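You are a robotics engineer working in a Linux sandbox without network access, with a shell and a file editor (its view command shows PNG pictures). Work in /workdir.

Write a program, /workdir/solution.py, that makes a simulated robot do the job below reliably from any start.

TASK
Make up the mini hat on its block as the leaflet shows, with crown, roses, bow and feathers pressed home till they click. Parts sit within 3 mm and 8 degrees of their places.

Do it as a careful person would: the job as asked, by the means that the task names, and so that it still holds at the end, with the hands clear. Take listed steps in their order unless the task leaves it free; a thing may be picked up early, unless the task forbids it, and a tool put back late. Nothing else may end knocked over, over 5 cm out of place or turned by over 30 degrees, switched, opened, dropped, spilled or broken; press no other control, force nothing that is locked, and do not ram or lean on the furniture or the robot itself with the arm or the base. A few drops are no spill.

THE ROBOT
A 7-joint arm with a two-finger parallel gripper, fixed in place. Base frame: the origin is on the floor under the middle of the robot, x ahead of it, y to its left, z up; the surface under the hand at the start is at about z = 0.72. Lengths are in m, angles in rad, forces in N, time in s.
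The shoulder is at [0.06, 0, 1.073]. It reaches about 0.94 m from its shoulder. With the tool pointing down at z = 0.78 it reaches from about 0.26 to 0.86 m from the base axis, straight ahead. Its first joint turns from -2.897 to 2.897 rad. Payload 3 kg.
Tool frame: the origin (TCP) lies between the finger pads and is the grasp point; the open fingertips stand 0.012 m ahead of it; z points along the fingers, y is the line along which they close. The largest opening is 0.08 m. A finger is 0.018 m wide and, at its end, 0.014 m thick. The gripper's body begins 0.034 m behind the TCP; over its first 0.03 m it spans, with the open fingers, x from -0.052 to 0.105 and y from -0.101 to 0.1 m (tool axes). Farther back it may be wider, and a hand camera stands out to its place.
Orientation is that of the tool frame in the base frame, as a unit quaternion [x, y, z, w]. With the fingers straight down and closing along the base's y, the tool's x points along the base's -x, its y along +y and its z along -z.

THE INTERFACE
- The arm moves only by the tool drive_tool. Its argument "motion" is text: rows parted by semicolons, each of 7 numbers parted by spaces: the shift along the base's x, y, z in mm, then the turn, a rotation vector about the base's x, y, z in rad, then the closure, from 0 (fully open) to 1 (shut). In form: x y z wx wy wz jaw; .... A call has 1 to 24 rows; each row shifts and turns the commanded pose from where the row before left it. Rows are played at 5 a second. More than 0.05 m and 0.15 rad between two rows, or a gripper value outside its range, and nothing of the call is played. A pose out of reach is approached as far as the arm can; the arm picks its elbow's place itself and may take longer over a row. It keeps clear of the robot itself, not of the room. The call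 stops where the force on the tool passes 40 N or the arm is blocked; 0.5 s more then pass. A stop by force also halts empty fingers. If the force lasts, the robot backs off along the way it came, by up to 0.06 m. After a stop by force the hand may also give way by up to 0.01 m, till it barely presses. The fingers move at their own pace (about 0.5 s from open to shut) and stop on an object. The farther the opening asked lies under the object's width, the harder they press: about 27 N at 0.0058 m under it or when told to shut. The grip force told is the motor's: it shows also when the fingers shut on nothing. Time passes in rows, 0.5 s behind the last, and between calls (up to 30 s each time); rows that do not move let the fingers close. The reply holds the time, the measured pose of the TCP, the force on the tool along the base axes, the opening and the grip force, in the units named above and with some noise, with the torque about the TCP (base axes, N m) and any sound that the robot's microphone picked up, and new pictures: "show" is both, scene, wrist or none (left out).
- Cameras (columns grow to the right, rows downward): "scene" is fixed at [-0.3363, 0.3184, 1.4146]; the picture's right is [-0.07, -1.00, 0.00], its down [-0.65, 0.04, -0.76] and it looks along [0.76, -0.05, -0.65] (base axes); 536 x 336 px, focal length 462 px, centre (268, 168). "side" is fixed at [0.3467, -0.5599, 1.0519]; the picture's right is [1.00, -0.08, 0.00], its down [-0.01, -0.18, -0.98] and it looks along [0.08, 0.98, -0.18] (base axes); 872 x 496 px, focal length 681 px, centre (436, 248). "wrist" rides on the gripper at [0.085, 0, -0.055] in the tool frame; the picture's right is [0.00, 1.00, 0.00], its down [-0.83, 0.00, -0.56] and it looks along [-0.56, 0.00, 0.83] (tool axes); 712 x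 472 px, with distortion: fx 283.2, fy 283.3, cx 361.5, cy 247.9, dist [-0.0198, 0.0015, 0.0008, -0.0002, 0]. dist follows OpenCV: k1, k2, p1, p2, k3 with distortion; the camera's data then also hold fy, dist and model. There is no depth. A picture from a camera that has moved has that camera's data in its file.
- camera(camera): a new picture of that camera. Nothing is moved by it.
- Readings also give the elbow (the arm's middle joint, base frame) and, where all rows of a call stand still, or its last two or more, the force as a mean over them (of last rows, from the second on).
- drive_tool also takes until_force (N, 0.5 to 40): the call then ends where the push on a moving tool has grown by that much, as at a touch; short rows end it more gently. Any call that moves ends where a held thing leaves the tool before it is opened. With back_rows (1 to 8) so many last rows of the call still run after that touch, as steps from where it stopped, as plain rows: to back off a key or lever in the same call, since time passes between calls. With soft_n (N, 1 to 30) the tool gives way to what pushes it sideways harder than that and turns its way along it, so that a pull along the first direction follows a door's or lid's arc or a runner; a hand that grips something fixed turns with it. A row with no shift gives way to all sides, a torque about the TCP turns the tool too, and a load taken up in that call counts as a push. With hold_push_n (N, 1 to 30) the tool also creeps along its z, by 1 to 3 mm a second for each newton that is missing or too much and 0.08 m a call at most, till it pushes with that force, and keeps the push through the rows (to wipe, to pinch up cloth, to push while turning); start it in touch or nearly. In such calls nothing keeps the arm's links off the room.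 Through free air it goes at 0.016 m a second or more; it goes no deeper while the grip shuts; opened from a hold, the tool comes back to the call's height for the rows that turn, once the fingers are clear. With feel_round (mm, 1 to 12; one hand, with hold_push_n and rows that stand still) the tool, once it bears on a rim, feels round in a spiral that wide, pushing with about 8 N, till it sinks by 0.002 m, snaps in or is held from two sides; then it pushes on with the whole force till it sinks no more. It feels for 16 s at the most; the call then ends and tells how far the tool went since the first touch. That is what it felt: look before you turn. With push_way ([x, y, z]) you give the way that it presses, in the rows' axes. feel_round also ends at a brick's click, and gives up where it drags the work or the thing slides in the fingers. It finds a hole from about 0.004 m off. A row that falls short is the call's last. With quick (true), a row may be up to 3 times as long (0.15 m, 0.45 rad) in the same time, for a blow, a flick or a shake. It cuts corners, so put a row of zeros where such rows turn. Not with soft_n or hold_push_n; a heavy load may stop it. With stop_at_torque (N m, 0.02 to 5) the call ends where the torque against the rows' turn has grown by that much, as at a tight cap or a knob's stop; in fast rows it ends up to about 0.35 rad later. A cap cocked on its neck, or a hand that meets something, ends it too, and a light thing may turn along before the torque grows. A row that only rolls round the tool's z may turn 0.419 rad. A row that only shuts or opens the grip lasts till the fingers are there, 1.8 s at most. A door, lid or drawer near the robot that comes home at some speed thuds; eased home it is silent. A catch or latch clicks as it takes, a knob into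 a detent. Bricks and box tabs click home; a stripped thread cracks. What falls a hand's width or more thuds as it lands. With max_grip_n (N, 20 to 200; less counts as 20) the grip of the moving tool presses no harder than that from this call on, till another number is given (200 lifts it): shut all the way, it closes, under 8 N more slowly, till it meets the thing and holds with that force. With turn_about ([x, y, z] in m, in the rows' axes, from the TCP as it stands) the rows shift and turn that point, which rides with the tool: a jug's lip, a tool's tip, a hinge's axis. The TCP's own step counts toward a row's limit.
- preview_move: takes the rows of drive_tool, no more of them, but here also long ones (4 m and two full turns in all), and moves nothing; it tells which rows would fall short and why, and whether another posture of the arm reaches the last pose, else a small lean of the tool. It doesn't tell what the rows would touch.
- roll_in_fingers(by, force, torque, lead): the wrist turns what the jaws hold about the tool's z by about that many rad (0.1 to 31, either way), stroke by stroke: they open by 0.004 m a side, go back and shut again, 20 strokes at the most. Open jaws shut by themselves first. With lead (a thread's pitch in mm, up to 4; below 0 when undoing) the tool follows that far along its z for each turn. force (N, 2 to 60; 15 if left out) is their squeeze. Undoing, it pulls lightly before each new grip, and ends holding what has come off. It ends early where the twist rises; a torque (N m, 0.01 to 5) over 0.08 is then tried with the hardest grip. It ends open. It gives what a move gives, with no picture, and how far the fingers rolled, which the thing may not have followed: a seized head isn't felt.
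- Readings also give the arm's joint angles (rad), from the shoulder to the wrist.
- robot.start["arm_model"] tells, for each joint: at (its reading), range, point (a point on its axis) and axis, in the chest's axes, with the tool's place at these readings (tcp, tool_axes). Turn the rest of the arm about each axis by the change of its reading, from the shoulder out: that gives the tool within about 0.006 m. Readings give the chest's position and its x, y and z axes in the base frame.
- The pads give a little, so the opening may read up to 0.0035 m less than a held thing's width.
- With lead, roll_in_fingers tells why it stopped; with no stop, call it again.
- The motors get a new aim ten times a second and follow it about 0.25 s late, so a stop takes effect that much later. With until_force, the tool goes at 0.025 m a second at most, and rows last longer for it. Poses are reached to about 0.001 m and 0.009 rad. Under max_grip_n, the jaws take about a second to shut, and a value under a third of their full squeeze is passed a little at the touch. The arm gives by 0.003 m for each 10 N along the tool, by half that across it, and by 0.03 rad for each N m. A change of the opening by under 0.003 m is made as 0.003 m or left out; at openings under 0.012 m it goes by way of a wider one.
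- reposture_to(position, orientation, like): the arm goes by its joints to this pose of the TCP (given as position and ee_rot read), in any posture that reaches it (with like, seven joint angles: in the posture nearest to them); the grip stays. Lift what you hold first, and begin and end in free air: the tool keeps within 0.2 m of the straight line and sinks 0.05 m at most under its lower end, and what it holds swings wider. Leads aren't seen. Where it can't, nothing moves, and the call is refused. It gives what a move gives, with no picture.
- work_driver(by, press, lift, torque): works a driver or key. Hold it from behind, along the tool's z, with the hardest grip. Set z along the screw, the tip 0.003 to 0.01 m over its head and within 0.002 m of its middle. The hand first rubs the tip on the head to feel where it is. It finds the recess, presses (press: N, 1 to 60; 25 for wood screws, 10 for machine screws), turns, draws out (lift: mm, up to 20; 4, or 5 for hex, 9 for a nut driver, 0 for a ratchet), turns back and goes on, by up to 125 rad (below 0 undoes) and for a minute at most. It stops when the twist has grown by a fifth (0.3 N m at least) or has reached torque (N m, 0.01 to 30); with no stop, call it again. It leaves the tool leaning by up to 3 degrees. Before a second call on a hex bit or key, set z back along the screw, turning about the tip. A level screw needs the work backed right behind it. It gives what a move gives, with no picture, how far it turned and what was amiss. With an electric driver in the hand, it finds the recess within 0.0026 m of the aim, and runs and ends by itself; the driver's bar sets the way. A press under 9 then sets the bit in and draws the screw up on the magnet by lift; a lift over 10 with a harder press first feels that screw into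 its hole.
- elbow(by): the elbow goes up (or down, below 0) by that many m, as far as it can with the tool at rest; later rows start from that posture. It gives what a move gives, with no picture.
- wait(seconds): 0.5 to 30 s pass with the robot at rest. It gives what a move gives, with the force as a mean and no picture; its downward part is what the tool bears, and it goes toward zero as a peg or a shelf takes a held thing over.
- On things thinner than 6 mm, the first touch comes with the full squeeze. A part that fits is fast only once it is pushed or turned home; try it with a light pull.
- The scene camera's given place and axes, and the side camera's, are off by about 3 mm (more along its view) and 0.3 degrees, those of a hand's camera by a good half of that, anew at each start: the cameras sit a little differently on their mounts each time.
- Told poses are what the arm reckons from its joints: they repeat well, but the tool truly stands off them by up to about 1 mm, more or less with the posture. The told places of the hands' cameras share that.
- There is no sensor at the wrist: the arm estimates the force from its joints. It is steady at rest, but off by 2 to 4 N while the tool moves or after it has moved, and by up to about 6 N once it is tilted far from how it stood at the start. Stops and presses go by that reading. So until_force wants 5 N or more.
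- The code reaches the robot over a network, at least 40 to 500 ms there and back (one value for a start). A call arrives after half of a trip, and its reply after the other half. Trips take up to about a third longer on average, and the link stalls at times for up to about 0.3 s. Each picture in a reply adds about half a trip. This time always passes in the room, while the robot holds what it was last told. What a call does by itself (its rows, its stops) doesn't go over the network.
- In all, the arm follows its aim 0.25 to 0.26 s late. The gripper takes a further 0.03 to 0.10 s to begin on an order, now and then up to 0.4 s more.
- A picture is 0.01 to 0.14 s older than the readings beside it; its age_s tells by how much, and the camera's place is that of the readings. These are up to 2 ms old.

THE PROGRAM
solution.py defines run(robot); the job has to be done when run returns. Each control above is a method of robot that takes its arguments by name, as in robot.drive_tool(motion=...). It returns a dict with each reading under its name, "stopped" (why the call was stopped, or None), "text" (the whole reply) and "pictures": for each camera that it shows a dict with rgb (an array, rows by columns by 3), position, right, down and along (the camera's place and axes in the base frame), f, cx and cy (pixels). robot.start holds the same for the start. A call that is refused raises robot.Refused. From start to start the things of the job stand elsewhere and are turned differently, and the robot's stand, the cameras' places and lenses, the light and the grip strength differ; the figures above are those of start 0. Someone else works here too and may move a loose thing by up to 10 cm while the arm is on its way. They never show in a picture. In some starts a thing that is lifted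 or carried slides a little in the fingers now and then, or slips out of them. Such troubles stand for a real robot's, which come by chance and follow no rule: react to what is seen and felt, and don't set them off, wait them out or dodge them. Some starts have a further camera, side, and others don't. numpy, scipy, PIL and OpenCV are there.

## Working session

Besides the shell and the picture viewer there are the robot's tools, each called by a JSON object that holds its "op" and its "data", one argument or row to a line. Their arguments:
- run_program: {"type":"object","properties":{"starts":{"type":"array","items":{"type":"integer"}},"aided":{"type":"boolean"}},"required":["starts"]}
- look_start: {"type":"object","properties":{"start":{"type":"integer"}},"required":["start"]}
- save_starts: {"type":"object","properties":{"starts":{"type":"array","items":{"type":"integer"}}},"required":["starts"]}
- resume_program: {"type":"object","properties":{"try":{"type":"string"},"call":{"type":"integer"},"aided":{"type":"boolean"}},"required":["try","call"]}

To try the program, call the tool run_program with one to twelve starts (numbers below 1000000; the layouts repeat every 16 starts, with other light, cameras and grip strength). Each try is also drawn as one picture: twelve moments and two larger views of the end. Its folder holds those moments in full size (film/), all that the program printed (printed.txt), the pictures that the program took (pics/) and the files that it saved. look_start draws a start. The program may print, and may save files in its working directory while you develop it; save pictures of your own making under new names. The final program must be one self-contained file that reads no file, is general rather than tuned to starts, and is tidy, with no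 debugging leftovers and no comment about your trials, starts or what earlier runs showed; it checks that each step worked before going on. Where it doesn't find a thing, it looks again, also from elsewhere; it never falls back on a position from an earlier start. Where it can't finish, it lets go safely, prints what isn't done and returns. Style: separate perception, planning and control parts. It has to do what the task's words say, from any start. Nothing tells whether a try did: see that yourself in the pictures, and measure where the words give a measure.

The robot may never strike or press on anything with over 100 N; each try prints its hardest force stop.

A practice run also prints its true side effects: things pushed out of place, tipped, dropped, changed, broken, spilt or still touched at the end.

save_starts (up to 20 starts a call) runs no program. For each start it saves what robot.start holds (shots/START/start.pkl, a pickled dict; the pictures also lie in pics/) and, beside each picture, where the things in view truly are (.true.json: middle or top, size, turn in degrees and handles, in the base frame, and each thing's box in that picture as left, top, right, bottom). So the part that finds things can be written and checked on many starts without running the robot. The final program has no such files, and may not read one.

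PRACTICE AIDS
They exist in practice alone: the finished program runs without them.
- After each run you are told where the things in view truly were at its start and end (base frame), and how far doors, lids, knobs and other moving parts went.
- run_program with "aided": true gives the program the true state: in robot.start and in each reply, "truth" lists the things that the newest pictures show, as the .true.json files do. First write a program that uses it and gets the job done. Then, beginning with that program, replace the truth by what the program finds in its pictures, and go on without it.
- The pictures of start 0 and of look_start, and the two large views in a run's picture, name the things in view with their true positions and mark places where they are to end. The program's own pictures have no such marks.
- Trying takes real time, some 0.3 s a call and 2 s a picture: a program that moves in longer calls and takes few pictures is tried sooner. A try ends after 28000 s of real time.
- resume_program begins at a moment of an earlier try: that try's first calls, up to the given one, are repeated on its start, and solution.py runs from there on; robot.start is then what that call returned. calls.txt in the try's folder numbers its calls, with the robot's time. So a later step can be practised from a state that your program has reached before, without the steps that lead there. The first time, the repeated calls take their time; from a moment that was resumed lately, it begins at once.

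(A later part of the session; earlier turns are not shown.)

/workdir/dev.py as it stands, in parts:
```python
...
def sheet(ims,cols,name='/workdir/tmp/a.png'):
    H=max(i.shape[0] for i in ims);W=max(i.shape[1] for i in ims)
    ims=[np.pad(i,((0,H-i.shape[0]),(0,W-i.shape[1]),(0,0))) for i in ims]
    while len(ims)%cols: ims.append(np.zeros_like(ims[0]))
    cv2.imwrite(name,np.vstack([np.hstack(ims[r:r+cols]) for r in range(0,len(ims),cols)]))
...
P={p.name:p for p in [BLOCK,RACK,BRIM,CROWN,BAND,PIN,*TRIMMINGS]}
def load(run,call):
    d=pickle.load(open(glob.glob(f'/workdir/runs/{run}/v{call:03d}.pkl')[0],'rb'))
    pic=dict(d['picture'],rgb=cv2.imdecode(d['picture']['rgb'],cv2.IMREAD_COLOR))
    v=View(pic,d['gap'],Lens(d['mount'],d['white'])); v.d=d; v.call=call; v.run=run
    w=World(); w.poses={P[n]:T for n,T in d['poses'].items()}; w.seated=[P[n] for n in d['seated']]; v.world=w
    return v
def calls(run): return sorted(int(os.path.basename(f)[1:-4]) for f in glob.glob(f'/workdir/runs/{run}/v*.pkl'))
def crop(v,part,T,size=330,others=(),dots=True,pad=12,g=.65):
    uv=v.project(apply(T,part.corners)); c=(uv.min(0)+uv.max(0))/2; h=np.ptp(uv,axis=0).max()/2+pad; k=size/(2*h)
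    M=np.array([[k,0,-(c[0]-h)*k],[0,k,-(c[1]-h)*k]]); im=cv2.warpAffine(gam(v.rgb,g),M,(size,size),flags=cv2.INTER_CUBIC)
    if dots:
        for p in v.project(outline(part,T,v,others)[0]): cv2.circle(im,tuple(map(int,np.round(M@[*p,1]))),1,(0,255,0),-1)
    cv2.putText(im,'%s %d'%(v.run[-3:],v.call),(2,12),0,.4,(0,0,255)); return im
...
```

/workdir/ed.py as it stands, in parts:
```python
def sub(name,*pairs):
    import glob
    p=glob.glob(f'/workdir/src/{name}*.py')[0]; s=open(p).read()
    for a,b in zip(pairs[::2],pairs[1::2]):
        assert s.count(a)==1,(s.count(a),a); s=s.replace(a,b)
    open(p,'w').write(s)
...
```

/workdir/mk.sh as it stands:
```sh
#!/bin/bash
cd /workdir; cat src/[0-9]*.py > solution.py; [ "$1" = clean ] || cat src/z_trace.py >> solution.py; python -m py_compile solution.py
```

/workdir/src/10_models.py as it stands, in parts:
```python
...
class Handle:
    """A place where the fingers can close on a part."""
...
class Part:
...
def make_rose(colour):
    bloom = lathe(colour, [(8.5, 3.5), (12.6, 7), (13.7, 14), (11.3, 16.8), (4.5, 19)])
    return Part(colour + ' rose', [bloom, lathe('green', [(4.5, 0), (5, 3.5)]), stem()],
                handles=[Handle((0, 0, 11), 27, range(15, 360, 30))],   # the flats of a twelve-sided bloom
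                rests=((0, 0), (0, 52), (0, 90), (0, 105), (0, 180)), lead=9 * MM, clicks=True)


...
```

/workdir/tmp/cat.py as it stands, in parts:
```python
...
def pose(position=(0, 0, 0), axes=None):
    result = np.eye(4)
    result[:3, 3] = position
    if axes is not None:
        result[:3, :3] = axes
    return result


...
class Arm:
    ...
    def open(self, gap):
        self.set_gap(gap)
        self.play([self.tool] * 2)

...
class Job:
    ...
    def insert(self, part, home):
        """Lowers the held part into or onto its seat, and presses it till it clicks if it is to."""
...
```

```bash
cd /workdir && python - <<'E'
from ed import *
sub('10',"                handles=[Handle((0, 0, 11), 27, range(15, 360, 30))],   # the flats of a twelve-sided bloom\n",
"                handles=[by_the_flats, by_the_corners],\n",
"    return Part(colour + ' rose',","    by_the_flats = Handle((0, 0, 11), 27, range(15, 360, 30))\n    by_the_corners = Handle((0, 0, 11), 27, range(0, 360, 30), cost=0.3)\n    return Part(colour + ' rose',")
E
sed -n '/^def make_rose/,/^def make_bow/p' src/10_models.py; cat src/t_inject.py src/t_inject2.py
```

```text
def make_rose(colour):
    bloom = lathe(colour, [(8.5, 3.5), (12.6, 7), (13.7, 14), (11.3, 16.8), (4.5, 19)])
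    by_the_flats = Handle((0, 0, 11), 27, range(15, 360, 30))
    by_the_corners = Handle((0, 0, 11), 27, range(0, 360, 30), cost=0.3)
    return Part(colour + ' rose', [bloom, lathe('green', [(4.5, 0), (5, 3.5)]), stem()],
                handles=[by_the_flats, by_the_corners],
                rests=((0, 0), (0, 52), (0, 90), (0, 105), (0, 180)), lead=9 * MM, clicks=True)


def make_bow():

_state['cap'] = 2200
_line_up, _dropped = Job.line_up, set()
def _dropping_line_up(self, part):
    arm = self.arm
    rng = np.random.default_rng(int(abs(self.origin[0, 3]) * 1e5))
    if part in _VICTIMS and part not in _dropped:
        _dropped.add(part)
        tool = arm.tool
        goal = shifted(tool, UP * rng.uniform(0.0, 0.03) + heading(rng.uniform(0, 6.3)) * rng.uniform(0.003, 0.025))
        if part not in FEATHERS: goal[:3, :3] = turn(heading(rng.uniform(0, 6.3)) * rng.uniform(0.05, 0.25)) @ goal[:3, :3]
        with suppress(Trouble): arm.move(goal)
        _say('DROP', part.name)
        arm.robot.drive_tool(motion=';'.join(['0 0 0 0 0 0 %.3f' % max(0, 1 - (arm.gap + 0.008) / 0.08)] * 4))
        arm.play([arm.tool] * 4)
    return _line_up(self, part)
Job.line_up = _dropping_line_up
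_VICTIMS = [CROWN, BOW, FEATHERS[1], PIN]

_state['cap'] = 1900
_move, _plan = Arm.move, {}
def _dropping_move(arm, goal, step=0.04):
    j = _state['job']; part = j.held
    if 'rng' not in _plan and BLOCK in j.world.poses:
        rng = _plan['rng'] = np.random.default_rng(int(abs(j.world.poses[BLOCK][0, 3]) * 1e7))
        _plan['victims'] = {FEATHERS[rng.integers(2)], [*ROSES, BOW][rng.integers(4)]}
    if part in _plan.get('victims', ()) and arm.holds and np.linalg.norm((goal - arm.tool)[:2, 3]) > 0.05:
        _plan['victims'].remove(part)
        way = glide(arm.tool, goal, 0.01); f = _plan['rng'].uniform(0, 1)
        with suppress(Trouble): _move(arm, way[int(f * len(way))], step)
        _say('!! DROP', part.name, 'at %.2f' % f, _t(arm.tool))
        arm.robot.drive_tool(motion=';'.join(['0 0 0 0 0 0 %.3f' % max(0, 1 - (arm.gap + 0.008) / 0.08)] * 3))
        arm.play([arm.tool] * 4)
    return _move(arm, goal, step)
Arm.move = _dropping_move
```

```bash
cd /workdir && sed "s/_plan\['victims'\] = .*/_plan['victims'] = {ROSES[rng.integers(3)], [*ROSES, BOW, BOW][rng.integers(5)]}/" src/t_inject2.py > src/t_inject4.py && ./mk.sh && cat src/t_inject4.py >> solution.py && python -m py_compile solution.py
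```

```text
(no output)
```

{"op": "run_program", "data": {
  "starts": [114,119,122,125,240,245]
}}

```text
start 114: the program ran to its end; ended at 546 s after 267 calls; force stops 0; side effects: none; picture: runs/064_start114/film.png
truly, at the start (base frame, m): hat block middle [0.316, 0.468, 0.749], turned -165.0 degrees; straw hat brim middle [0.046, 0.618, 0.729], turned -139.0 degrees; hat band middle [0.122, 0.494, 0.726], turned 72.0 degrees; pearl hatpin middle [0.229, 0.315, 0.725], turned 39.0 degrees; straw hat crown middle [0.185, 0.388, 0.743], turned 73.0 degrees; hat feather middle [0.499, 0.42, 0.799], turned -50.0 degrees; hat rose middle [0.395, 0.263, 0.769], turned -50.0 degrees; hat rose middle [0.402, 0.348, 0.769], turned -50.0 degrees; hat rose middle [0.356, 0.309, 0.769], turned -50.0 degrees; hat bow middle [0.441, 0.302, 0.768], turned -50.0 degrees; hat feather middle [0.537, 0.374, 0.799], turned -50.0 degrees; trimmings block middle [0.444, 0.344, 0.742], turned -50.0 degrees
truly, at the end (base frame, m): hat block middle [0.316, 0.468, 0.749], turned -165.0 degrees; straw hat brim middle [0.316, 0.469, 0.757], turned 61.0 degrees; hat band middle [0.316, 0.469, 0.759], turned 13.0 degrees; pearl hatpin middle [0.229, 0.315, 0.725], turned 39.0 degrees; straw hat crown middle [0.316, 0.469, 0.775], turned 60.0 degrees; hat feather middle [0.498, 0.42, 0.799], turned -50.0 degrees; hat rose middle [0.304, 0.418, 0.767], turned 61.0 degrees; hat rose middle [0.373, 0.378, 0.737], turned 33.0 degrees; hat rose middle [0.356, 0.309, 0.769], turned -50.0 degrees; hat bow middle [0.441, 0.302, 0.768], turned -50.0 degrees; hat feather middle [0.537, 0.374, 0.799], turned -50.0 degrees; trimmings block middle [0.444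, 0.344, 0.742], turned -50.0 degrees; mini hat leaflet middle [0.478, 0.653, 0.853], turned -45.0 degrees
pink rose: it slipped out of the fingers
pink rose: the hand has no way to take it
pink rose: the hand has no way to take it
pink rose: the hand has no way to take it
pink rose: the hand has no way to take it
pink rose: the hand has no way to take it
pink rose: the hand has no way to take it
pink rose: the hand has no way to take it
pink rose: the hand has no way to take it
Stopped: gave up on the pink rose. Not done: pink rose, yellow rose, bow, left feather, right feather, pin

start 119: the program ran to its end; ended at 874 s after 598 calls; force stops 0; side effects: none; picture: runs/064_start119/film.png
truly, at the start (base frame, m): hat block middle [0.377, 0.398, 0.749], turned 132.0 degrees; straw hat brim middle [0.218, 0.556, 0.729], turned 54.0 degrees; hat band middle [0.387, 0.744, 0.726], turned -93.0 degrees; pearl hatpin middle [0.407, 0.293, 0.725], turned 115.0 degrees; straw hat crown middle [0.489, 0.537, 0.743], turned -49.0 degrees; hat feather middle [0.604, 0.332, 0.799], turned -24.0 degrees; hat rose middle [0.58, 0.146, 0.769], turned -24.0 degrees; hat rose middle [0.55, 0.225, 0.769], turned -24.0 degrees; hat rose middle [0.525, 0.17, 0.769], turned -24.0 degrees; hat bow middle [0.605, 0.201, 0.768], turned -24.0 degrees; hat feather middle [0.659, 0.308, 0.799], turned -24.0 degrees; trimmings block middle [0.589, 0.24, 0.742], turned -24.0 degrees
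truly, at the end (base frame, m): hat block middle [0.377, 0.398, 0.749], turned 132.0 degrees; straw hat brim middle [0.376, 0.398, 0.757], turned 54.0 degrees; hat band middle [0.376, 0.398, 0.759], turned 21.0 degrees; pearl hatpin middle [0.376, 0.398, 0.79], turned -112.0 degrees; straw hat crown middle [0.376, 0.398, 0.775], turned -10.0 degrees; hat feather middle [0.382, 0.456, 0.798], turned 54.0 degrees; hat rose middle [0.358, 0.35, 0.767], turned 53.0 degrees; hat rose middle [0.402, 0.353, 0.767], turned 63.0 degrees; hat rose middle [0.427, 0.388, 0.767], turned 70.0 degrees; hat bow middle [0.417, 0.431, 0.766], turned 57.0 degrees; hat feather middle [0.331, 0.387, 0.798], turned 54.0 degrees; trimmings block middle [0.588, 0.239, 0.742], turned -24.0 degrees; mini hat leaflet middle [0.647, 0.603, 0.853], turned -43.0 degrees; little balloon middle [0.117, 0.697, 0.763], turned -45.0 degrees; little balloon middle [0.074, 0.654, 0.763], turned -45.0 degrees
pink rose: it slipped out of the fingers
yellow rose: it slipped out of the fingers
bow: its tip did not find the hole
bow: its tip did not find the hole
bow: its tip did not find the hole
bow: it does not go home
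The hat is made up.

start 122: the program ran to its end; ended at 668 s after 280 calls; force stops 0; side effects: none; picture: runs/064_start122/film.png
truly, at the start (base frame, m): hat block middle [0.229, 0.363, 0.749], turned 42.0 degrees; straw hat brim middle [0.075, 0.528, 0.729], turned 62.0 degrees; hat band middle [0.185, 0.644, 0.726], turned -71.0 degrees; pearl hatpin middle [0.411, 0.524, 0.725], turned -145.0 degrees; straw hat crown middle [0.367, 0.452, 0.743], turned -118.0 degrees; hat feather middle [0.456, 0.407, 0.799], turned -46.0 degrees; hat rose middle [0.362, 0.244, 0.769], turned -46.0 degrees; hat rose middle [0.364, 0.329, 0.769], turned -46.0 degrees; hat rose middle [0.321, 0.288, 0.769], turned -46.0 degrees; hat bow middle [0.406, 0.286, 0.768], turned -46.0 degrees; hat feather middle [0.498, 0.363, 0.799], turned -46.0 degrees; trimmings block middle [0.407, 0.328, 0.742], turned -46.0 degrees
truly, at the end (base frame, m): hat block middle [0.229, 0.363, 0.749], turned 42.0 degrees; straw hat brim middle [0.229, 0.363, 0.757], turned 80.0 degrees; hat band middle [0.229, 0.363, 0.759], turned -93.0 degrees; pearl hatpin middle [0.411, 0.524, 0.725], turned -145.0 degrees; straw hat crown middle [0.229, 0.363, 0.775], turned -143.0 degrees; hat feather middle [0.456, 0.406, 0.799], turned -46.0 degrees; hat rose middle [0.233, 0.311, 0.767], turned 80.0 degrees; hat rose middle [0.271, 0.333, 0.767], turned 81.0 degrees; hat rose middle [0.326, 0.348, 0.734], turned 171.0 degrees; hat bow middle [0.406, 0.285, 0.768], turned -46.0 degrees; hat feather middle [0.498, 0.363, 0.799], turned -46.0 degrees; trimmings block middle [0.407, 0.328, 0.742], turned -46.0 degrees; mini hat leaflet middle [0.425, 0.688, 0.853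], turned -44.0 degrees
yellow rose: it slipped out of the fingers
yellow rose: the hand has no way to take it
yellow rose: the hand has no way to take it
yellow rose: the hand has no way to take it
yellow rose: the hand has no way to take it
yellow rose: the hand has no way to take it
yellow rose: the hand has no way to take it
yellow rose: the hand has no way to take it
yellow rose: the hand has no way to take it
Stopped: gave up on the yellow rose. Not done: yellow rose, bow, left feather, right feather, pin

start 125: the program ran to its end; ended at 682 s after 416 calls; force stops 0; side effects: none; picture: runs/064_start125/film.png
truly, at the start (base frame, m): hat block middle [0.529, 0.336, 0.749], turned 113.0 degrees; straw hat brim middle [0.273, 0.527, 0.729], turned 136.0 degrees; hat band middle [0.393, 0.62, 0.726], turned -99.0 degrees; pearl hatpin middle [0.799, 0.259, 0.725], turned -156.0 degrees; straw hat crown middle [0.646, 0.394, 0.743], turned 141.0 degrees; hat feather middle [0.709, 0.277, 0.799], turned -39.0 degrees; hat rose middle [0.636, 0.104, 0.769], turned -39.0 degrees; hat rose middle [0.628, 0.188, 0.769], turned -39.0 degrees; hat rose middle [0.59, 0.141, 0.769], turned -39.0 degrees; hat bow middle [0.674, 0.15, 0.768], turned -39.0 degrees; hat feather middle [0.756, 0.239, 0.799], turned -39.0 degrees; little balloon middle [0.109, 0.619, 0.763], turned -45.0 degrees; little balloon middle [0.152, 0.661, 0.763], turned -45.0 degrees; brass pole middle [0.066, 0.663, 0.788], turned -45.0 degrees; brass pole middle [0.108, 0.705, 0.788], turned -45.0 degrees; little balloon middle [0.194, 0.704, 0.763], turned -45.0 degrees
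truly, at the end (base frame, m): hat block middle [0.529, 0.336, 0.749], turned 113.0 degrees; straw hat brim middle [0.528, 0.336, 0.757], turned 20.0 degrees; hat band middle [0.527, 0.336, 0.759], turned -138.0 degrees; pearl hatpin middle [0.528, 0.336, 0.79], turned -160.0 degrees; straw hat crown middle [0.528, 0.336, 0.775], turned 147.0 degrees; hat feather middle [0.484, 0.352, 0.798], turned 21.0 degrees; hat rose middle [0.485, 0.306, 0.767], turned 20.0 degrees; hat rose middle [0.524, 0.284, 0.767], turned -144.0 degrees; hat rose middle [0.565, 0.299, 0.767], turned 21.0 degrees; hat bow middle [0.58, 0.341, 0.766], turned -160.0 degrees; hat feather middle [0.564, 0.381, 0.798], turned 20.0 degrees; trimmings block middle [0.67, 0.192, 0.742], turned -39.0 degrees; mini hat leaflet middle [0.685, 0.572, 0.853], turned -45.0 degrees
pink rose: it slipped out of the fingers
The hat is made up.

start 240: the program ran to its end; ended at 756 s after 474 calls; force stops 0; side effects: none; picture: runs/064_start240/film.png
truly, at the start (base frame, m): hat block middle [0.374, 0.213, 0.749], turned -43.0 degrees; straw hat brim middle [0.195, 0.391, 0.729], turned -80.0 degrees; hat band middle [0.275, 0.565, 0.726], turned 63.0 degrees; pearl hatpin middle [0.4, 0.526, 0.725], turned -23.0 degrees; straw hat crown middle [0.53, 0.323, 0.743], turned -170.0 degrees; hat feather middle [0.645, 0.272, 0.799], turned -43.0 degrees; hat rose middle [0.562, 0.104, 0.769], turned -43.0 degrees; hat rose middle [0.559, 0.189, 0.769], turned -43.0 degrees; hat rose middle [0.518, 0.145, 0.769], turned -43.0 degrees; hat bow middle [0.603, 0.148, 0.768], turned -43.0 degrees; hat feather middle [0.689, 0.232, 0.799], turned -43.0 degrees; trimmings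 block middle [0.601, 0.191, 0.742], turned -43.0 degrees; mini hat leaflet middle [0.579, 0.536, 0.853], turned -45.0 degrees
truly, at the end (base frame, m): hat block middle [0.374, 0.213, 0.749], turned -43.0 degrees; straw hat brim middle [0.374, 0.212, 0.757], turned 49.0 degrees; hat band middle [0.374, 0.212, 0.759], turned 39.0 degrees; pearl hatpin middle [0.4, 0.526, 0.725], turned -23.0 degrees; straw hat crown middle [0.374, 0.212, 0.775], turned 135.0 degrees; hat feather middle [0.645, 0.272, 0.799], turned -43.0 degrees; hat rose middle [0.352, 0.166, 0.767], turned 49.0 degrees; hat rose middle [0.48, 0.21, 0.734], turned 111.0 degrees; hat rose middle [0.518, 0.145, 0.769], turned -43.0 degrees; hat bow middle [0.603, 0.148, 0.768], turned -43.0 degrees; hat feather middle [0.689, 0.232, 0.799], turned -43.0 degrees
pink rose: it slipped out of the fingers
Stopped: the pink rose is nowhere to be seen. Not done: pink rose, yellow rose, bow, left feather, right feather, pin

start 245: the program crashed; ended at 741 s after 589 calls; force stops 0; side effects: none; picture: runs/064_start245/film.png
truly, at the start (base frame, m): hat block middle [0.194, 0.453, 0.749], turned 126.0 degrees; straw hat brim middle [-0.032, 0.419, 0.729], turned 19.0 degrees; hat band middle [0.022, 0.6, 0.726], turned 105.0 degrees; pearl hatpin middle [0.308, 0.378, 0.725], turned -28.0 degrees; straw hat crown middle [0.249, 0.596, 0.743], turned 56.0 degrees; hat feather middle [0.361, 0.625, 0.799], turned 22.0 degrees; hat rose middle [0.476, 0.477, 0.769], turned 22.0 degrees; hat rose middle [0.398, 0.511, 0.769], turned 22.0 degrees; hat rose middle [0.42, 0.455, 0.769], turned 22.0 degrees; hat bow middle [0.454, 0.533, 0.768], turned 22.0 degrees;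 hat feather middle [0.416, 0.647, 0.799], turned 22.0 degrees; trimmings block middle [0.415, 0.55, 0.742], turned 22.0 degrees
truly, at the end (base frame, m): hat block middle [0.194, 0.453, 0.749], turned 126.0 degrees; straw hat brim middle [0.194, 0.454, 0.757], turned 73.0 degrees; hat band middle [0.193, 0.454, 0.759], turned 59.0 degrees; pearl hatpin middle [0.308, 0.378, 0.725], turned -28.0 degrees; straw hat crown middle [0.194, 0.454, 0.775], turned 24.0 degrees; hat feather middle [0.361, 0.625, 0.799], turned 22.0 degrees; hat rose middle [0.192, 0.402, 0.767], turned 89.0 degrees; hat rose middle [0.398, 0.511, 0.769], turned 22.0 degrees; hat rose middle [0.42, 0.455, 0.769], turned 22.0 degrees; hat bow middle [0.454, 0.533, 0.768], turned 22.0 degrees; hat feather middle [0.416, 0.647, 0.799], turned 22.0 degrees; trimmings block middle [0.415, 0.55, 0.742], turned 22.0 degrees
):
  File "<frozen runpy>", line 203, in _run_module_as_main
  File "<frozen runpy>", line 88, in _run_code
  File "solution.py", line 1928, in run
    try: _run(_Robot(robot))
         ~~~~^^^^^^^^^^^^^^^
  File "solution.py", line 1846, in run
    job.work()
    ~~~~~~~~^^
  File "solution.py", line 1514, in work
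    self.attempt(self.mount, part)
    ~~~~~~~~~~~~^^^^^^^^^^^^^^^^^^
  File "solution.py", line 1523, in attempt
    return step(part)
  File "solution.py", line 1891, in g
    t0 = _tm.process_time(); r = f(s, *a, **k)
                                 ~^^^^^^^^^^^^
  File "solution.py", line 1753, in mount
    self.stage(part)
    ~~~~~~~~~~^^^^^^
  File "solution.py", line 1891, in g
    t0 = _tm.process_time(); r = f(s, *a, **k)
                                 ~^^^^^^^^^^^^
  File "solution.py", line 1737, in stage
    self.find(part)
    ~~~~~~~~~^^^^^^
  File "solution.py", line 1891, in g
    t0 = _tm.process_time(); r = f(s, *a, **k)
                                 ~^^^^^^^^^^^^
  File "solution.py", line 1623, in find
    self.survey()
    ~~~~~~~~~~~^^
  File "solution.py", line 1891, in g
    t0 = _tm.process_time(); r = f(s, *a, **k)
                                 ~^^^^^^^^^^^^
  File "solution.py", line 1581, in survey
    world.map_table(views, self.middle)
    ~~~~~~~~~~~~~~~^^^^^^^^^^^^^^^^^^^^
  File "solution.py", line 872, in map_table
    self.add((RACK, BLOCK, BRIM, CROWN, BAND), views, centre)
    ~~~~~~~~^^^^^^^^^^^^^^^^^^^^^^^^^^^^^^^^^^^^^^^^^^^^^^^^^
  File "solution.py", line 890, in add
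    found = self.search(part, views, centre, 0.55)
  File "solution.py", line 1891, in g
    t0 = _tm.process_time(); r = f(s, *a, **k)
                                 ~^^^^^^^^^^^^
  File "solution.py", line 937, in search
    return self.search_top(part, part.rests[0], None, views, centre, radius)
           ~~~~~~~~~~~~~~~^^^^^^^^^^^^^^^^^^^^^^^^^^^^^^^^^^^^^^^^^^^^^^^^^^
  File "solution.py", line 961, in search_top
    starts = likely_poses(part, rest, views, others, centre, radius, floor, vacant)
  File "solution.py", line 685, in likely_poses
    likeness = likeness_at(views, part.pieces[0].colour, points, others, floor + propped)
  File "solution.py", line 650, in likeness_at
    return (total / weight).astype(np.float32)
           ^^^^^^^^^^^^^^^^^^^^^^^
AttributeError: 'float' object has no attribute 'astype'
```

```bash
cd /workdir && ./mk.sh clean; for d in runs/064*; do echo == $d; grep "^!!\|^> stage\|^END\|find_again" $d/log.txt | cut -c1-130; done
```

```text
== runs/064_start114
!! DROP pink rose at 0.64 [365.6 400.8 831.2 y46 l0]
!! pink rose: it slipped out of the fingers
  find_again pink rose True [382.6 374.6 726.5 y-176.7 t52.0]  (4.0s)
> stage pink rose
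  find_again pink rose True [382.5 371.8 726.5 y166.4 t52.0]  (4.3s)
!! pink rose: the hand has no way to take it
> stage pink rose
  find_again pink rose True [382.4 372.1 726.5 y166.7 t52.0]  (4.1s)
!! pink rose: the hand has no way to take it
> stage pink rose
  find_again pink rose True [376.2 367.6 726.5 y103.4 t52.0]  (4.2s)
!! pink rose: the hand has no way to take it
> stage pink rose
  find_again pink rose True [382.0 368.8 726.5 y149.5 t52.0]  (4.3s)
!! pink rose: the hand has no way to take it
> stage pink rose
  find_again pink rose True [382.0 369.6 726.5 y150.3 t52.0]  (4.4s)
!! pink rose: the hand has no way to take it
> stage pink rose
  find_again pink rose True [376.2 367.8 726.5 y103.0 t52.0]  (6.0s)
!! pink rose: the hand has no way to take it
> stage pink rose
  find_again pink rose True [376.1 367.5 726.5 y102.6 t52.0]  (4.5s)
!! pink rose: the hand has no way to take it
> stage pink rose
  find_again pink rose True [383.1 373.5 726.5 y177.9 t52.0]  (4.6s)
!! pink rose: the hand has no way to take it
!! Stopped: gave up on the pink rose. Not done: pink rose, yellow rose, bow, left feather, right feather, pin
END cpu 172s views 63 calls 267
== runs/064_start119
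  find_again brim True [218.8 556.6 720.0 y54.2 t0.0]  (0.5s)
> stage pin
  find_again crown True [439.0 606.3 720.0 y0.0 t0.0]  (0.2s)
> stage band
!! DROP pink rose at 0.44 [483.2 281.9 831.6 y51 l1]
!! pink rose: it slipped out of the fingers
  find_again pink rose True [484.4 281.3 729.0 y0.0 t0.0]  (3.9s)
!! DROP yellow rose at 0.49 [475.7 278.1 831.3 y115 l0]
!! yellow rose: it slipped out of the fingers
  find_again yellow rose True [488.4 259.4 729.0 y0.0 t0.0]  (23.2s)
!! bow: its tip did not find the hole
!! bow: its tip did not find the hole
!! bow: its tip did not find the hole
!! bow: it does not go home
  find_again bow True [603.7 199.8 764.0 y-23.4 t0.0]  (7.5s)
!! The hat is made up.
END cpu 101s views 92 calls 598
== runs/064_start122
!! DROP yellow rose at 0.58 [296.0 340.2 831.2 y108 l0]
!! yellow rose: it slipped out of the fingers
  find_again yellow rose True [324.9 347.8 739.0 y180.0 t180.0]  (4.9s)
> stage yellow rose
  find_again yellow rose True [325.5 346.7 739.0 y180.0 t180.0]  (11.3s)
!! yellow rose: the hand has no way to take it
> stage yellow rose
  find_again yellow rose True [325.0 347.2 739.0 y180.0 t180.0]  (23.2s)
!! yellow rose: the hand has no way to take it
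> stage yellow rose
  find_again yellow rose True [325.5 346.6 739.0 y180.0 t180.0]  (13.2s)
!! yellow rose: the hand has no way to take it
> stage yellow rose
  find_again yellow rose True [325.2 347.0 739.0 y180.0 t180.0]  (24.5s)
!! yellow rose: the hand has no way to take it
> stage yellow rose
  find_again yellow rose True [325.2 347.1 739.0 y180.0 t180.0]  (12.1s)
!! yellow rose: the hand has no way to take it
> stage yellow rose
  find_again yellow rose True [325.1 347.2 739.0 y180.0 t180.0]  (13.3s)
!! yellow rose: the hand has no way to take it
> stage yellow rose
  find_again yellow rose True [325.3 346.6 739.0 y180.0 t180.0]  (14.8s)
!! yellow rose: the hand has no way to take it
> stage yellow rose
  find_again yellow rose True [326.2 347.8 739.0 y180.0 t180.0]  (27.2s)
!! yellow rose: the hand has no way to take it
!! Stopped: gave up on the yellow rose. Not done: yellow rose, bow, left feather, right feather, pin
END cpu 303s views 67 calls 280
== runs/064_start125
  find_again pin True [790.7 275.4 727.7 y112.9 t81.5]  (1.1s)
!! DROP pink rose at 0.07 [613.0 200.9 831.6 y24 l0]
!! pink rose: it slipped out of the fingers
  find_again pink rose True [578.2 233.0 739.0 y180.0 t180.0]  (4.1s)
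> stage pink rose
  find_again pink rose True [362.1 449.5 739.0 y180.0 t180.0]  (4.0s)
> stage pink rose
  find_again pink rose True [259.6 494.4 726.5 y150.6 t52.0]  (3.4s)
> stage pin
!! The hat is made up.
END cpu 96s views 78 calls 416
== runs/064_start240
  find_again brim True [194.5 390.6 720.0 y-80.2 t0.0]  (1.5s)
!! DROP pink rose at 0.25 [511.3 181.3 831.2 y38 l0]
!! pink rose: it slipped out of the fingers
  find_again pink rose False  (4.6s)
  find_again pink rose False  (7.8s)
  find_again pink rose False  (7.9s)
  find_again pink rose False  (7.2s)
  find_again pink rose False  (4.5s)
  find_again pink rose False  (7.0s)
  find_again pin True [393.0 509.6 727.7 y-114.6 t81.5]  (1.4s)
  find_again pink rose False  (4.4s)
  find_again pink rose False  (5.7s)
  find_again pink rose False  (5.4s)
  find_again pink rose False  (8.5s)
  find_again pink rose False  (3.4s)
  find_again pink rose False  (5.8s)
  find_again pink rose False  (6.6s)
  find_again pink rose False  (2.7s)
  find_again pink rose False  (1.5s)
  find_again pink rose False  (4.2s)
  find_again pink rose False  (1.3s)
  find_again pink rose False  (1.6s)
  find_again pink rose False  (1.7s)
  find_again pink rose False  (1.6s)
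  find_again pink rose False  (1.6s)
  find_again pink rose False  (1.6s)
  find_again pink rose False  (2.5s)
  find_again pink rose False  (1.5s)
!! Stopped: the pink rose is nowhere to be seen. Not done: pink rose, yellow rose, bow, left feather, right feather, pin
END cpu 170s views 113 calls 474
== runs/064_start245
!! DROP red rose at 0.12 [437.9 466.8 831.5 y23 l0]
!! red rose: it slipped out of the fingers
  find_again red rose True [472.2 493.4 783.0 y180.0 t180.0]  (6.9s)
> stage red rose
!! red rose: it slipped out of the fingers
  find_again red rose True [-39.7 534.2 733.7 y-147.9 t90.0]  (3.8s)
> stage pink rose
!! pink rose: a pose is out of reach
> stage pink rose
END cpu 245s views 45 calls 589
```

```bash
cd /workdir && grep -n "" runs/064_start245/log.txt | sed -n '/DROP red/,$p' | cut -c1-230 | grep -v "preview short" | head -120; grep "preview short" runs/064_start245/log.txt | head -5 | cut -c1-250
```

```text
188:!! DROP red rose at 0.12 [437.9 466.8 831.5 y23 l0]
189:   #150 232s [438.2 466.9 831.5 y23 l0] F [1.0, 0.7, -1.5] g33.6 q-0.09    
190:   #151 233s [438.2 466.9 831.5 y23 l0] F [0.9, 0.7, -1.5] g0.0 q-0.09    
191:!! red rose: it slipped out of the fingers
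192:> release
193:   #152 234s [438.2 466.9 831.5 y23 l0] F [0.9, 0.7, -1.6] g33.0 q-0.09    
194:   #153 236s [437.1 466.6 880.9 y22 l0] F [0.7, 1.2, -0.9] g33.0 q-0.09    
195:> find red rose
196:   #155 237s [437.3 466.6 941.0 y23 l0] F [-0.3, 1.0, -1.0] g33.0 q-0.09    
197:   #156 239s [394.2 413.6 939.7 y0 l0] F [0.8, 0.9, 1.6] g33.0 q-0.13    
198:   #157 240s [394.7 412.7 939.9 y0 l0] F [1.0, 0.6, 1.9] g33.0 q-0.13  {'show': 'wrist'}  
199:   #159 242s [475.5 408.3 940.0 y77 l0] F [-1.7, 0.3, -1.6] g33.0 q-0.09    
200:   #160 243s [475.5 408.2 940.0 y76 l0] F [-1.9, 0.1, -1.8] g33.0 q-0.09  {'show': 'wrist'}  
201:   #162 248s [372.2 490.4 939.9 y-77 l0] F [1.3, -0.8, 0.2] g33.0 q-0.28    
202:   #163 249s [372.3 489.6 939.9 y-76 l0] F [1.4, -0.1, 0.3] g33.0 q-0.28  {'show': 'wrist'}  
203:  confirm rack True [414.1 549.4 720.0 y21.8 t0.0] m0.71(s0.76 c0.87 n222)  (0.1s)
204:  search red rose [477.4 473.4 764.0 y21.8 t0.0] m0.12 (0.4s)
205:  find_again red rose True [472.2 493.4 783.0 y180.0 t180.0]  (6.9s)
206:> mount red rose
207:  plan None (0.0s)
208:> stage red rose
209:  plan None (0.1s)
210:  plan red rose cost 9.7 h[ 0.  0. 11.] grip [5. 0. 8.] at [474.6 493.4 780.8 y130 l45] to [-42.9 532.5 736.2 y-71 l45] (0.6s)
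211:> take red rose
212:   #165 270s [463.0 492.0 939.9 y107 l40] F [0.6, -0.3, 1.4] g41.0 q0.22    
213:   #166 271s [475.0 493.8 940.3 y130 l45] F [-0.8, -1.0, 0.5] g41.0 q0.30    
214:   #167 273s [474.6 493.4 831.1 y130 l45] F [1.1, -0.4, 1.6] g41.0 q0.26    
215:   #168 274s [474.5 493.4 830.6 y130 l45] F [1.4, 0.2, 0.9] g41.0 q0.26  {'show': 'wrist'}  
216:  confirm red rose True [473.7 494.2 783.0 y180.0 t180.0] m0.55(s0.65 c0.72 n92)  (0.1s)
217:   #169 275s [476.5 493.6 820.5 y130 l45] F [-0.3, 0.7, 1.5] g41.0 q0.27    
218:   #170 278s [475.9 495.1 785.0 y130 l45] F [0.0, 1.0, 0.4] g41.0 q0.26  {'until_force': 7}  
219:   #171 280s [476.2 493.9 781.2 y130 l45] F [0.2, 1.9, 1.1] g41.0 q0.27  {'until_force': 7}  
220:   #172 281s [476.3 493.9 781.2 y130 l45] F [0.2, 1.7, 1.1] g25.6 q0.27    
221:   #173 283s [475.7 493.7 790.8 y130 l45] F [2.2, 2.2, 0.2] g25.6 q0.27  {'until_force': 5}  
222:   #174 284s [476.2 494.3 811.2 y130 l45] F [1.5, 0.1, -0.9] g25.6 q0.27    
223:   #175 285s [476.4 494.2 811.2 y130 l45] F [1.4, 0.1, -0.8] g25.6 q0.27  {'show': 'wrist'}  
224:  held red rose m0.10(s0.29 c0.12 n104) d[11.5  0.1 11.7] r[ 0.  0. -0.]; m0.39(s0.58 c0.44 n77) d[-0.4 -0.  -0.1] r[-0.1  3.5  0.1]; 
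225:> set_down
226:   #176 286s [476.1 494.5 850.9 y130 l45] F [-0.4, -0.1, -1.3] g25.6 q0.29    
227:   #177 291s [-43.2 532.4 850.4 y-71 l45] F [-0.1, 1.2, 0.6] g25.6 q0.15    
228:   #178 293s [-43.2 532.8 761.5 y-70 l45] F [-0.5, 1.3, 1.3] g25.9 q0.14    
229:   #179 293s [-43.1 531.7 760.8 y-70 l45] F [-1.2, 3.2, 0.5] g0.0 q0.14  {'until_force': 6} STOP stopped in row 1: the held thing left the tool; the commanded pose is now the measured one 
230:!! red rose: it slipped out of the fingers
231:> release
232:   #180 295s [-43.1 531.7 760.8 y-70 l45] F [-1.3, 3.2, 0.6] g33.0 q0.14    
233:   #181 296s [-43.1 531.3 810.5 y-71 l45] F [-1.1, 0.3, -1.6] g33.0 q0.15    
234:> find red rose
235:   #183 298s [-42.9 531.3 929.0 y-71 l44] F [-1.1, 0.6, -0.6] g33.0 q0.17    
236:   #184 301s [-32.8 462.6 927.6 y0 l0] F [0.7, 1.1, 0.1] g33.0 q0.28    
237:   #185 302s [-32.7 462.8 927.5 y-0 l0] F [0.7, 1.3, 0.0] g33.0 q0.28  {'show': 'wrist'}  
238:   #187 305s [24.0 519.2 927.6 y78 l0] F [-1.1, 0.9, -0.3] g33.0 q0.19    
239:   #188 306s [24.0 519.2 927.8 y77 l0] F [-0.8, 1.0, -0.2] g33.0 q0.19  {'show': 'wrist'}  
240:   #190 310s [-105.3 494.7 927.5 y-78 l0] F [1.3, 0.3, 2.7] g33.0 q0.20    
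241:   #191 311s [-105.1 494.9 927.5 y-77 l0] F [0.9, 0.7, 3.1] g33.0 q0.20  {'show': 'wrist'}  
242:  search red rose [0.0 0.0 0.0 y0.0 t0.0] m0.00 (0.2s)
243:  find_again red rose True [-39.7 534.2 733.7 y-147.9 t90.0]  (3.8s)
244:> mount red rose
245:  plan red rose cost 5.0 h[ 0.  0. 11.] grip [0. 0. 8.] at [-53.8 525.4 739.4 y110 l45] to [195.7 397.2 779.0 y63 l45] (0.5s)
246:> take red rose
247:   #193 321s [-55.0 523.4 927.1 y103 l43] F [0.5, -0.5, 0.5] g41.0 q0.23    
248:   #194 322s [-53.7 525.1 928.0 y110 l45] F [-0.5, -0.6, -0.1] g41.0 q0.24    
249:   #195 324s [-53.9 525.4 789.6 y109 l45] F [-1.9, -1.7, 1.4] g41.0 q0.15    
250:   #196 325s [-53.8 525.1 789.8 y109 l45] F [-1.7, -1.7, 1.4] g41.0 q0.15  {'show': 'wrist'}  
251:  confirm red rose True [-39.8 534.5 733.7 y-147.9 t90.0] m0.58(s0.68 c0.73 n63)  (0.1s)
252:   #197 326s [-54.0 526.2 779.1 y110 l45] F [-1.3, -1.7, 0.1] g41.0 q0.14    
253:   #198 329s [-53.4 525.6 743.1 y110 l45] F [-1.3, -0.2, 1.3] g41.0 q0.13  {'until_force': 7}  
254:   #199 331s [-54.1 525.2 739.0 y110 l45] F [-1.0, -0.1, -0.6] g41.0 q0.13  {'until_force': 7}  
255:   #200 332s [-54.1 525.2 739.0 y110 l45] F [-0.9, -0.2, -0.4] g25.6 q0.13    
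256:   #201 334s [-54.0 525.3 749.9 y110 l45] F [0.2, 0.7, -2.0] g25.6 q0.14  {'until_force': 5}  
257:   #202 335s [-53.9 525.3 768.4 y109 l45] F [1.2, -0.8, -1.5] g25.6 q0.12    
258:   #203 336s [-53.8 525.6 768.5 y109 l45] F [0.9, -0.9, -1.8] g25.6 q0.12  {'show': 'wrist'}  
259:  held red rose m0.41(s0.47 c0.75 n76) d[-14.3  -0.2  14. ] r[-0.1  0.   0.1]; m0.52(s0.60 c0.74 n70) d[-0.1 -0.  -0.1] r[-0.9  1.2  1. ]; 
260:> line_up red rose
261:   #204 338s [-53.4 525.6 844.9 y110 l45] F [0.6, -0.2, -0.3] g25.6 q0.17    
262:   #205 341s [195.4 397.0 842.7 y63 l46] F [1.2, -0.9, -1.3] g25.6 q0.77    
263:   #206 342s [195.1 397.4 804.0 y63 l46] F [1.8, -3.2, -1.4] g25.6 q0.72    
264:   #207 343s [195.1 397.3 804.1 y63 l46] F [1.0, -3.1, -0.6] g25.6 q0.71  {'show': 'wrist'}  
265:  held red rose m0.02(s0.22 c0.01 n98) d[11.8  0.1 11.5] r[-0.  0.  0.]; m0.51(s0.69 c0.54 n69) d[ 0.2 -0.   0. ] r[-0.2 -0.9  0.4]; 
266:  confirm brim True [193.4 453.6 748.2 y73.3 t0.1] m0.41(s0.58 c0.50 n315)  (0.1s)
267:> insert red rose
268:   #208 345s [196.5 397.6 794.5 y63 l45] F [1.3, -1.0, -0.1] g25.6 q0.71  {'until_force': 5}  
269:   #209 348s [195.3 397.6 781.8 y63 l45] F [1.3, -1.0, 1.3] g25.6 q0.70  {'until_force': 5}  
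270:  find_hole [-0.3 -0.2 -0. ] (0.0s)
271:   #210 349s [195.0 398.1 779.2 y63 l45] F [0.1, -1.0, 5.2] g25.6 q0.69  {'until_force': 7}  {'heard': 'snap'}
272:> release
273:   #211 350s [195.4 398.1 778.0 y63 l46] F [1.5, -1.0, 1.3] g32.6 q0.69    
274:   #212 352s [195.4 397.6 828.4 y63 l46] F [1.0, -0.2, -2.6] g32.6 q0.73    
275:   #213 352s [195.2 397.6 828.1 y63 l46] F [1.3, 0.0, -2.4] g32.6 q0.73  {'show': 'wrist'}  
276:  confirm_seated red rose True [191.3 402.4 762.3 y133.6 t0.2] off [-0.7  0.8 -0.3] m0.48(s0.64 c0.55 n67)  (0.1s)
277:> mount pink rose
278:> withdraw
279:   #214 355s [195.5 397.8 928.5 y63 l46] F [0.4, -0.8, -1.2] g32.6 q0.98    
280:   #215 356s [195.4 397.8 928.3 y63 l46] F [0.2, -0.9, -1.0] g32.6 q0.98 reposture_to   
281:   #216 357s [195.4 397.8 928.3 y63 l46] F [0.4, -1.0, -1.0] g32.6 q0.98 reposture_to   
282:   #217 358s [195.4 397.8 928.3 y63 l46] F [0.3, -0.9, -1.1] g32.6 q0.98 reposture_to   
283:   #218 358s [195.4 397.8 928.3 y63 l46] F [0.2, -0.9, -1.1] g32.6 q0.98 reposture_to   
284:   #219 359s [195.4 397.8 928.3 y63 l46] F [0.3, -0.9, -1.0] g32.6 q0.98 reposture_to   
309:  plan None (35.7s)
310:> stage pink rose
311:> withdraw
312:   #244 401s [194.1 398.2 962.6 y63 l46] F [2.8, -1.3, -2.3] g32.6 q1.25    {'out of reach, approached as far as the arm can': 'row 3 (row 3: joint 5, 6 at its end (1 is at the shoulder); short by 0.009 m and 0.017 rad)'}
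313:   #245 402s [192.5 397.8 968.6 y62 l46] F [1.2, -2.4, -1.8] g32.6 q1.27    {'out of reach, approached as far as the arm can': 'row 1 (row 1: joint 5, 6 at its end (1 is at the shoulder); short by 0.008 m and 0.0 rad)'}
314:   #246 403s [191.7 397.6 974.3 y62 l46] F [0.7, -1.0, -2.2] g32.6 q1.29    {'out of reach, approached as far as the arm can': 'row 1 (row 1: joint 5, 6 at its end (1 is at the shoulder); short by 0.009 m and 0.017 rad)'}
315:   #247 404s [190.3 397.8 979.8 y62 l46] F [1.5, -0.9, -1.8] g32.6 q1.34    {'out of reach, approached as far as the arm can': 'row 1 (row 1: joint 5, 6 at its end (1 is at the shoulder); short by 0.008 m and 0.017 rad)'}
316:   #248 404s [190.2 397.9 979.8 y62 l46] F [1.5, -1.1, -1.8] g32.6 q1.34 reposture_to   
317:   #249 405s [190.2 397.9 979.8 y62 l46] F [1.6, -1.0, -1.9] g32.6 q1.34 reposture_to   
318:   #250 406s [190.2 397.9 979.8 y62 l46] F [1.5, -0.9, -1.8] g32.6 q1.34 reposture_to   
319:   #251 407s [190.2 397.9 979.8 y62 l46] F [1.5, -1.0, -1.8] g32.6 q1.34 reposture_to   
320:   #252 408s [190.2 397.9 979.8 y62 l46] F [1.4, -1.0, -1.8] g32.6 q1.34 reposture_to   
345:  plan None (19.2s)
346:> withdraw
347:   #277 442s [188.9 398.5 986.5 y61 l46] F [2.7, -0.8, -0.9] g32.6 q1.35    {'out of reach, approached as far as the arm can': 'row 1 (row 1: joint 5, 6 at its end (1 is at the shoulder); short by 0.007 m and 0.0 rad)'}
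348:   #278 443s [187.9 398.0 992.2 y61 l46] F [1.2, -0.2, -1.0] g32.6 q1.38    {'out of reach, approached as far as the arm can': 'row 1 (row 1: joint 5, 6 at its end (1 is at the shoulder); short by 0.009 m and 0.0 rad)'}
349:   #279 444s [186.6 397.6 997.8 y60 l46] F [1.4, 1.1, -1.3] g32.6 q1.42    {'out of reach, approached as far as the arm can': 'row 1 (row 1: joint 5, 6 at its end (1 is at the shoulder); short by 0.008 m and 0.017 rad)'}
350:   #280 445s [186.6 398.0 1002.1 y61 l46] F [1.7, -0.7, -2.8] g32.6 q1.44    {'out of reach, approached as far as the arm can': 'row 1 (row 1: joint 5, 6 at its end (1 is at the shoulder); short by 0.009 m and 0.017 rad)'}
351:   #281 446s [186.7 398.0 1001.9 y61 l46] F [1.9, -0.1, -2.8] g32.6 q1.43 reposture_to   
352:   #282 447s [186.7 398.0 1001.9 y61 l46] F [1.9, -0.1, -2.8] g32.6 q1.43 reposture_to   
353:   #283 448s [186.7 398.0 1001.9 y61 l46] F [1.8, -0.1, -2.8] g32.6 q1.43 reposture_to   
354:   #284 448s [186.7 398.0 1001.9 y61 l46] F [1.9, -0.1, -2.9] g32.6 q1.43 reposture_to   
355:   #285 449s [186.7 398.0 1001.9 y61 l46] F [2.0, -0.1, -2.8] g32.6 q1.43 reposture_to   
   #220 preview short: row 1, 2, 3, 4, 5, 6, 7, 8 (row 1: joint 5, 6 at its end (1 is at the shoulder); short by 0.08 m and 0.349 rad; another posture of the arm r
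   #221 preview short: row 1, 2, 3, 4 (row 1: joint 5, 6 at its end (1 is at the shoulder); short by 0.08 m and 0.349 rad; another posture of the arm reaches the l
   #222 preview short: row 1, 2, 3, 4, 5, 6, 7, 8 (row 1: joint 5, 6 at its end (1 is at the shoulder); short by 0.089 m and 0.297 rad; another posture of the arm 
   #223 preview short: row 1, 2, 3, 4 (row 1: joint 5, 6 at its end (1 is at the shoulder); short by 0.089 m and 0.297 rad; another posture of the arm reaches the 
   #224 preview short: row 1, 2, 3, 4, 5, 6, 7, 8 (row 1: joint 5, 6 at its end (1 is at the shoulder); short by 0.087 m and 0.332 rad; another posture of the arm 
```

```bash
cd /workdir && cat > tmp/r5.py <<'E'
import sys; sys.path.insert(0,'/workdir')
from dev import *
ims=[]
for run,name,at in (('064_start114','pink rose',(.373,.378,.737)),('064_start122','yellow rose',(.326,.348,.734)),('064_start240','pink rose',(.48,.21,.734))):
    drop=[int(l.split()[0][1:]) for l in open(f'runs/{run}/log.txt').read().split('!! DROP')[1].split('\n') if l.startswith('   #')][0]
    for c in [c for c in calls(run) if c>drop][:3]:
        v=load(run,c); ims.append(crop(v,P[name],pose(np.array(at)-(0,0,.005)),400,dots=False,pad=70))
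sheet(ims,3)
E
python tmp/r5.py
```

```text
(no output)
```

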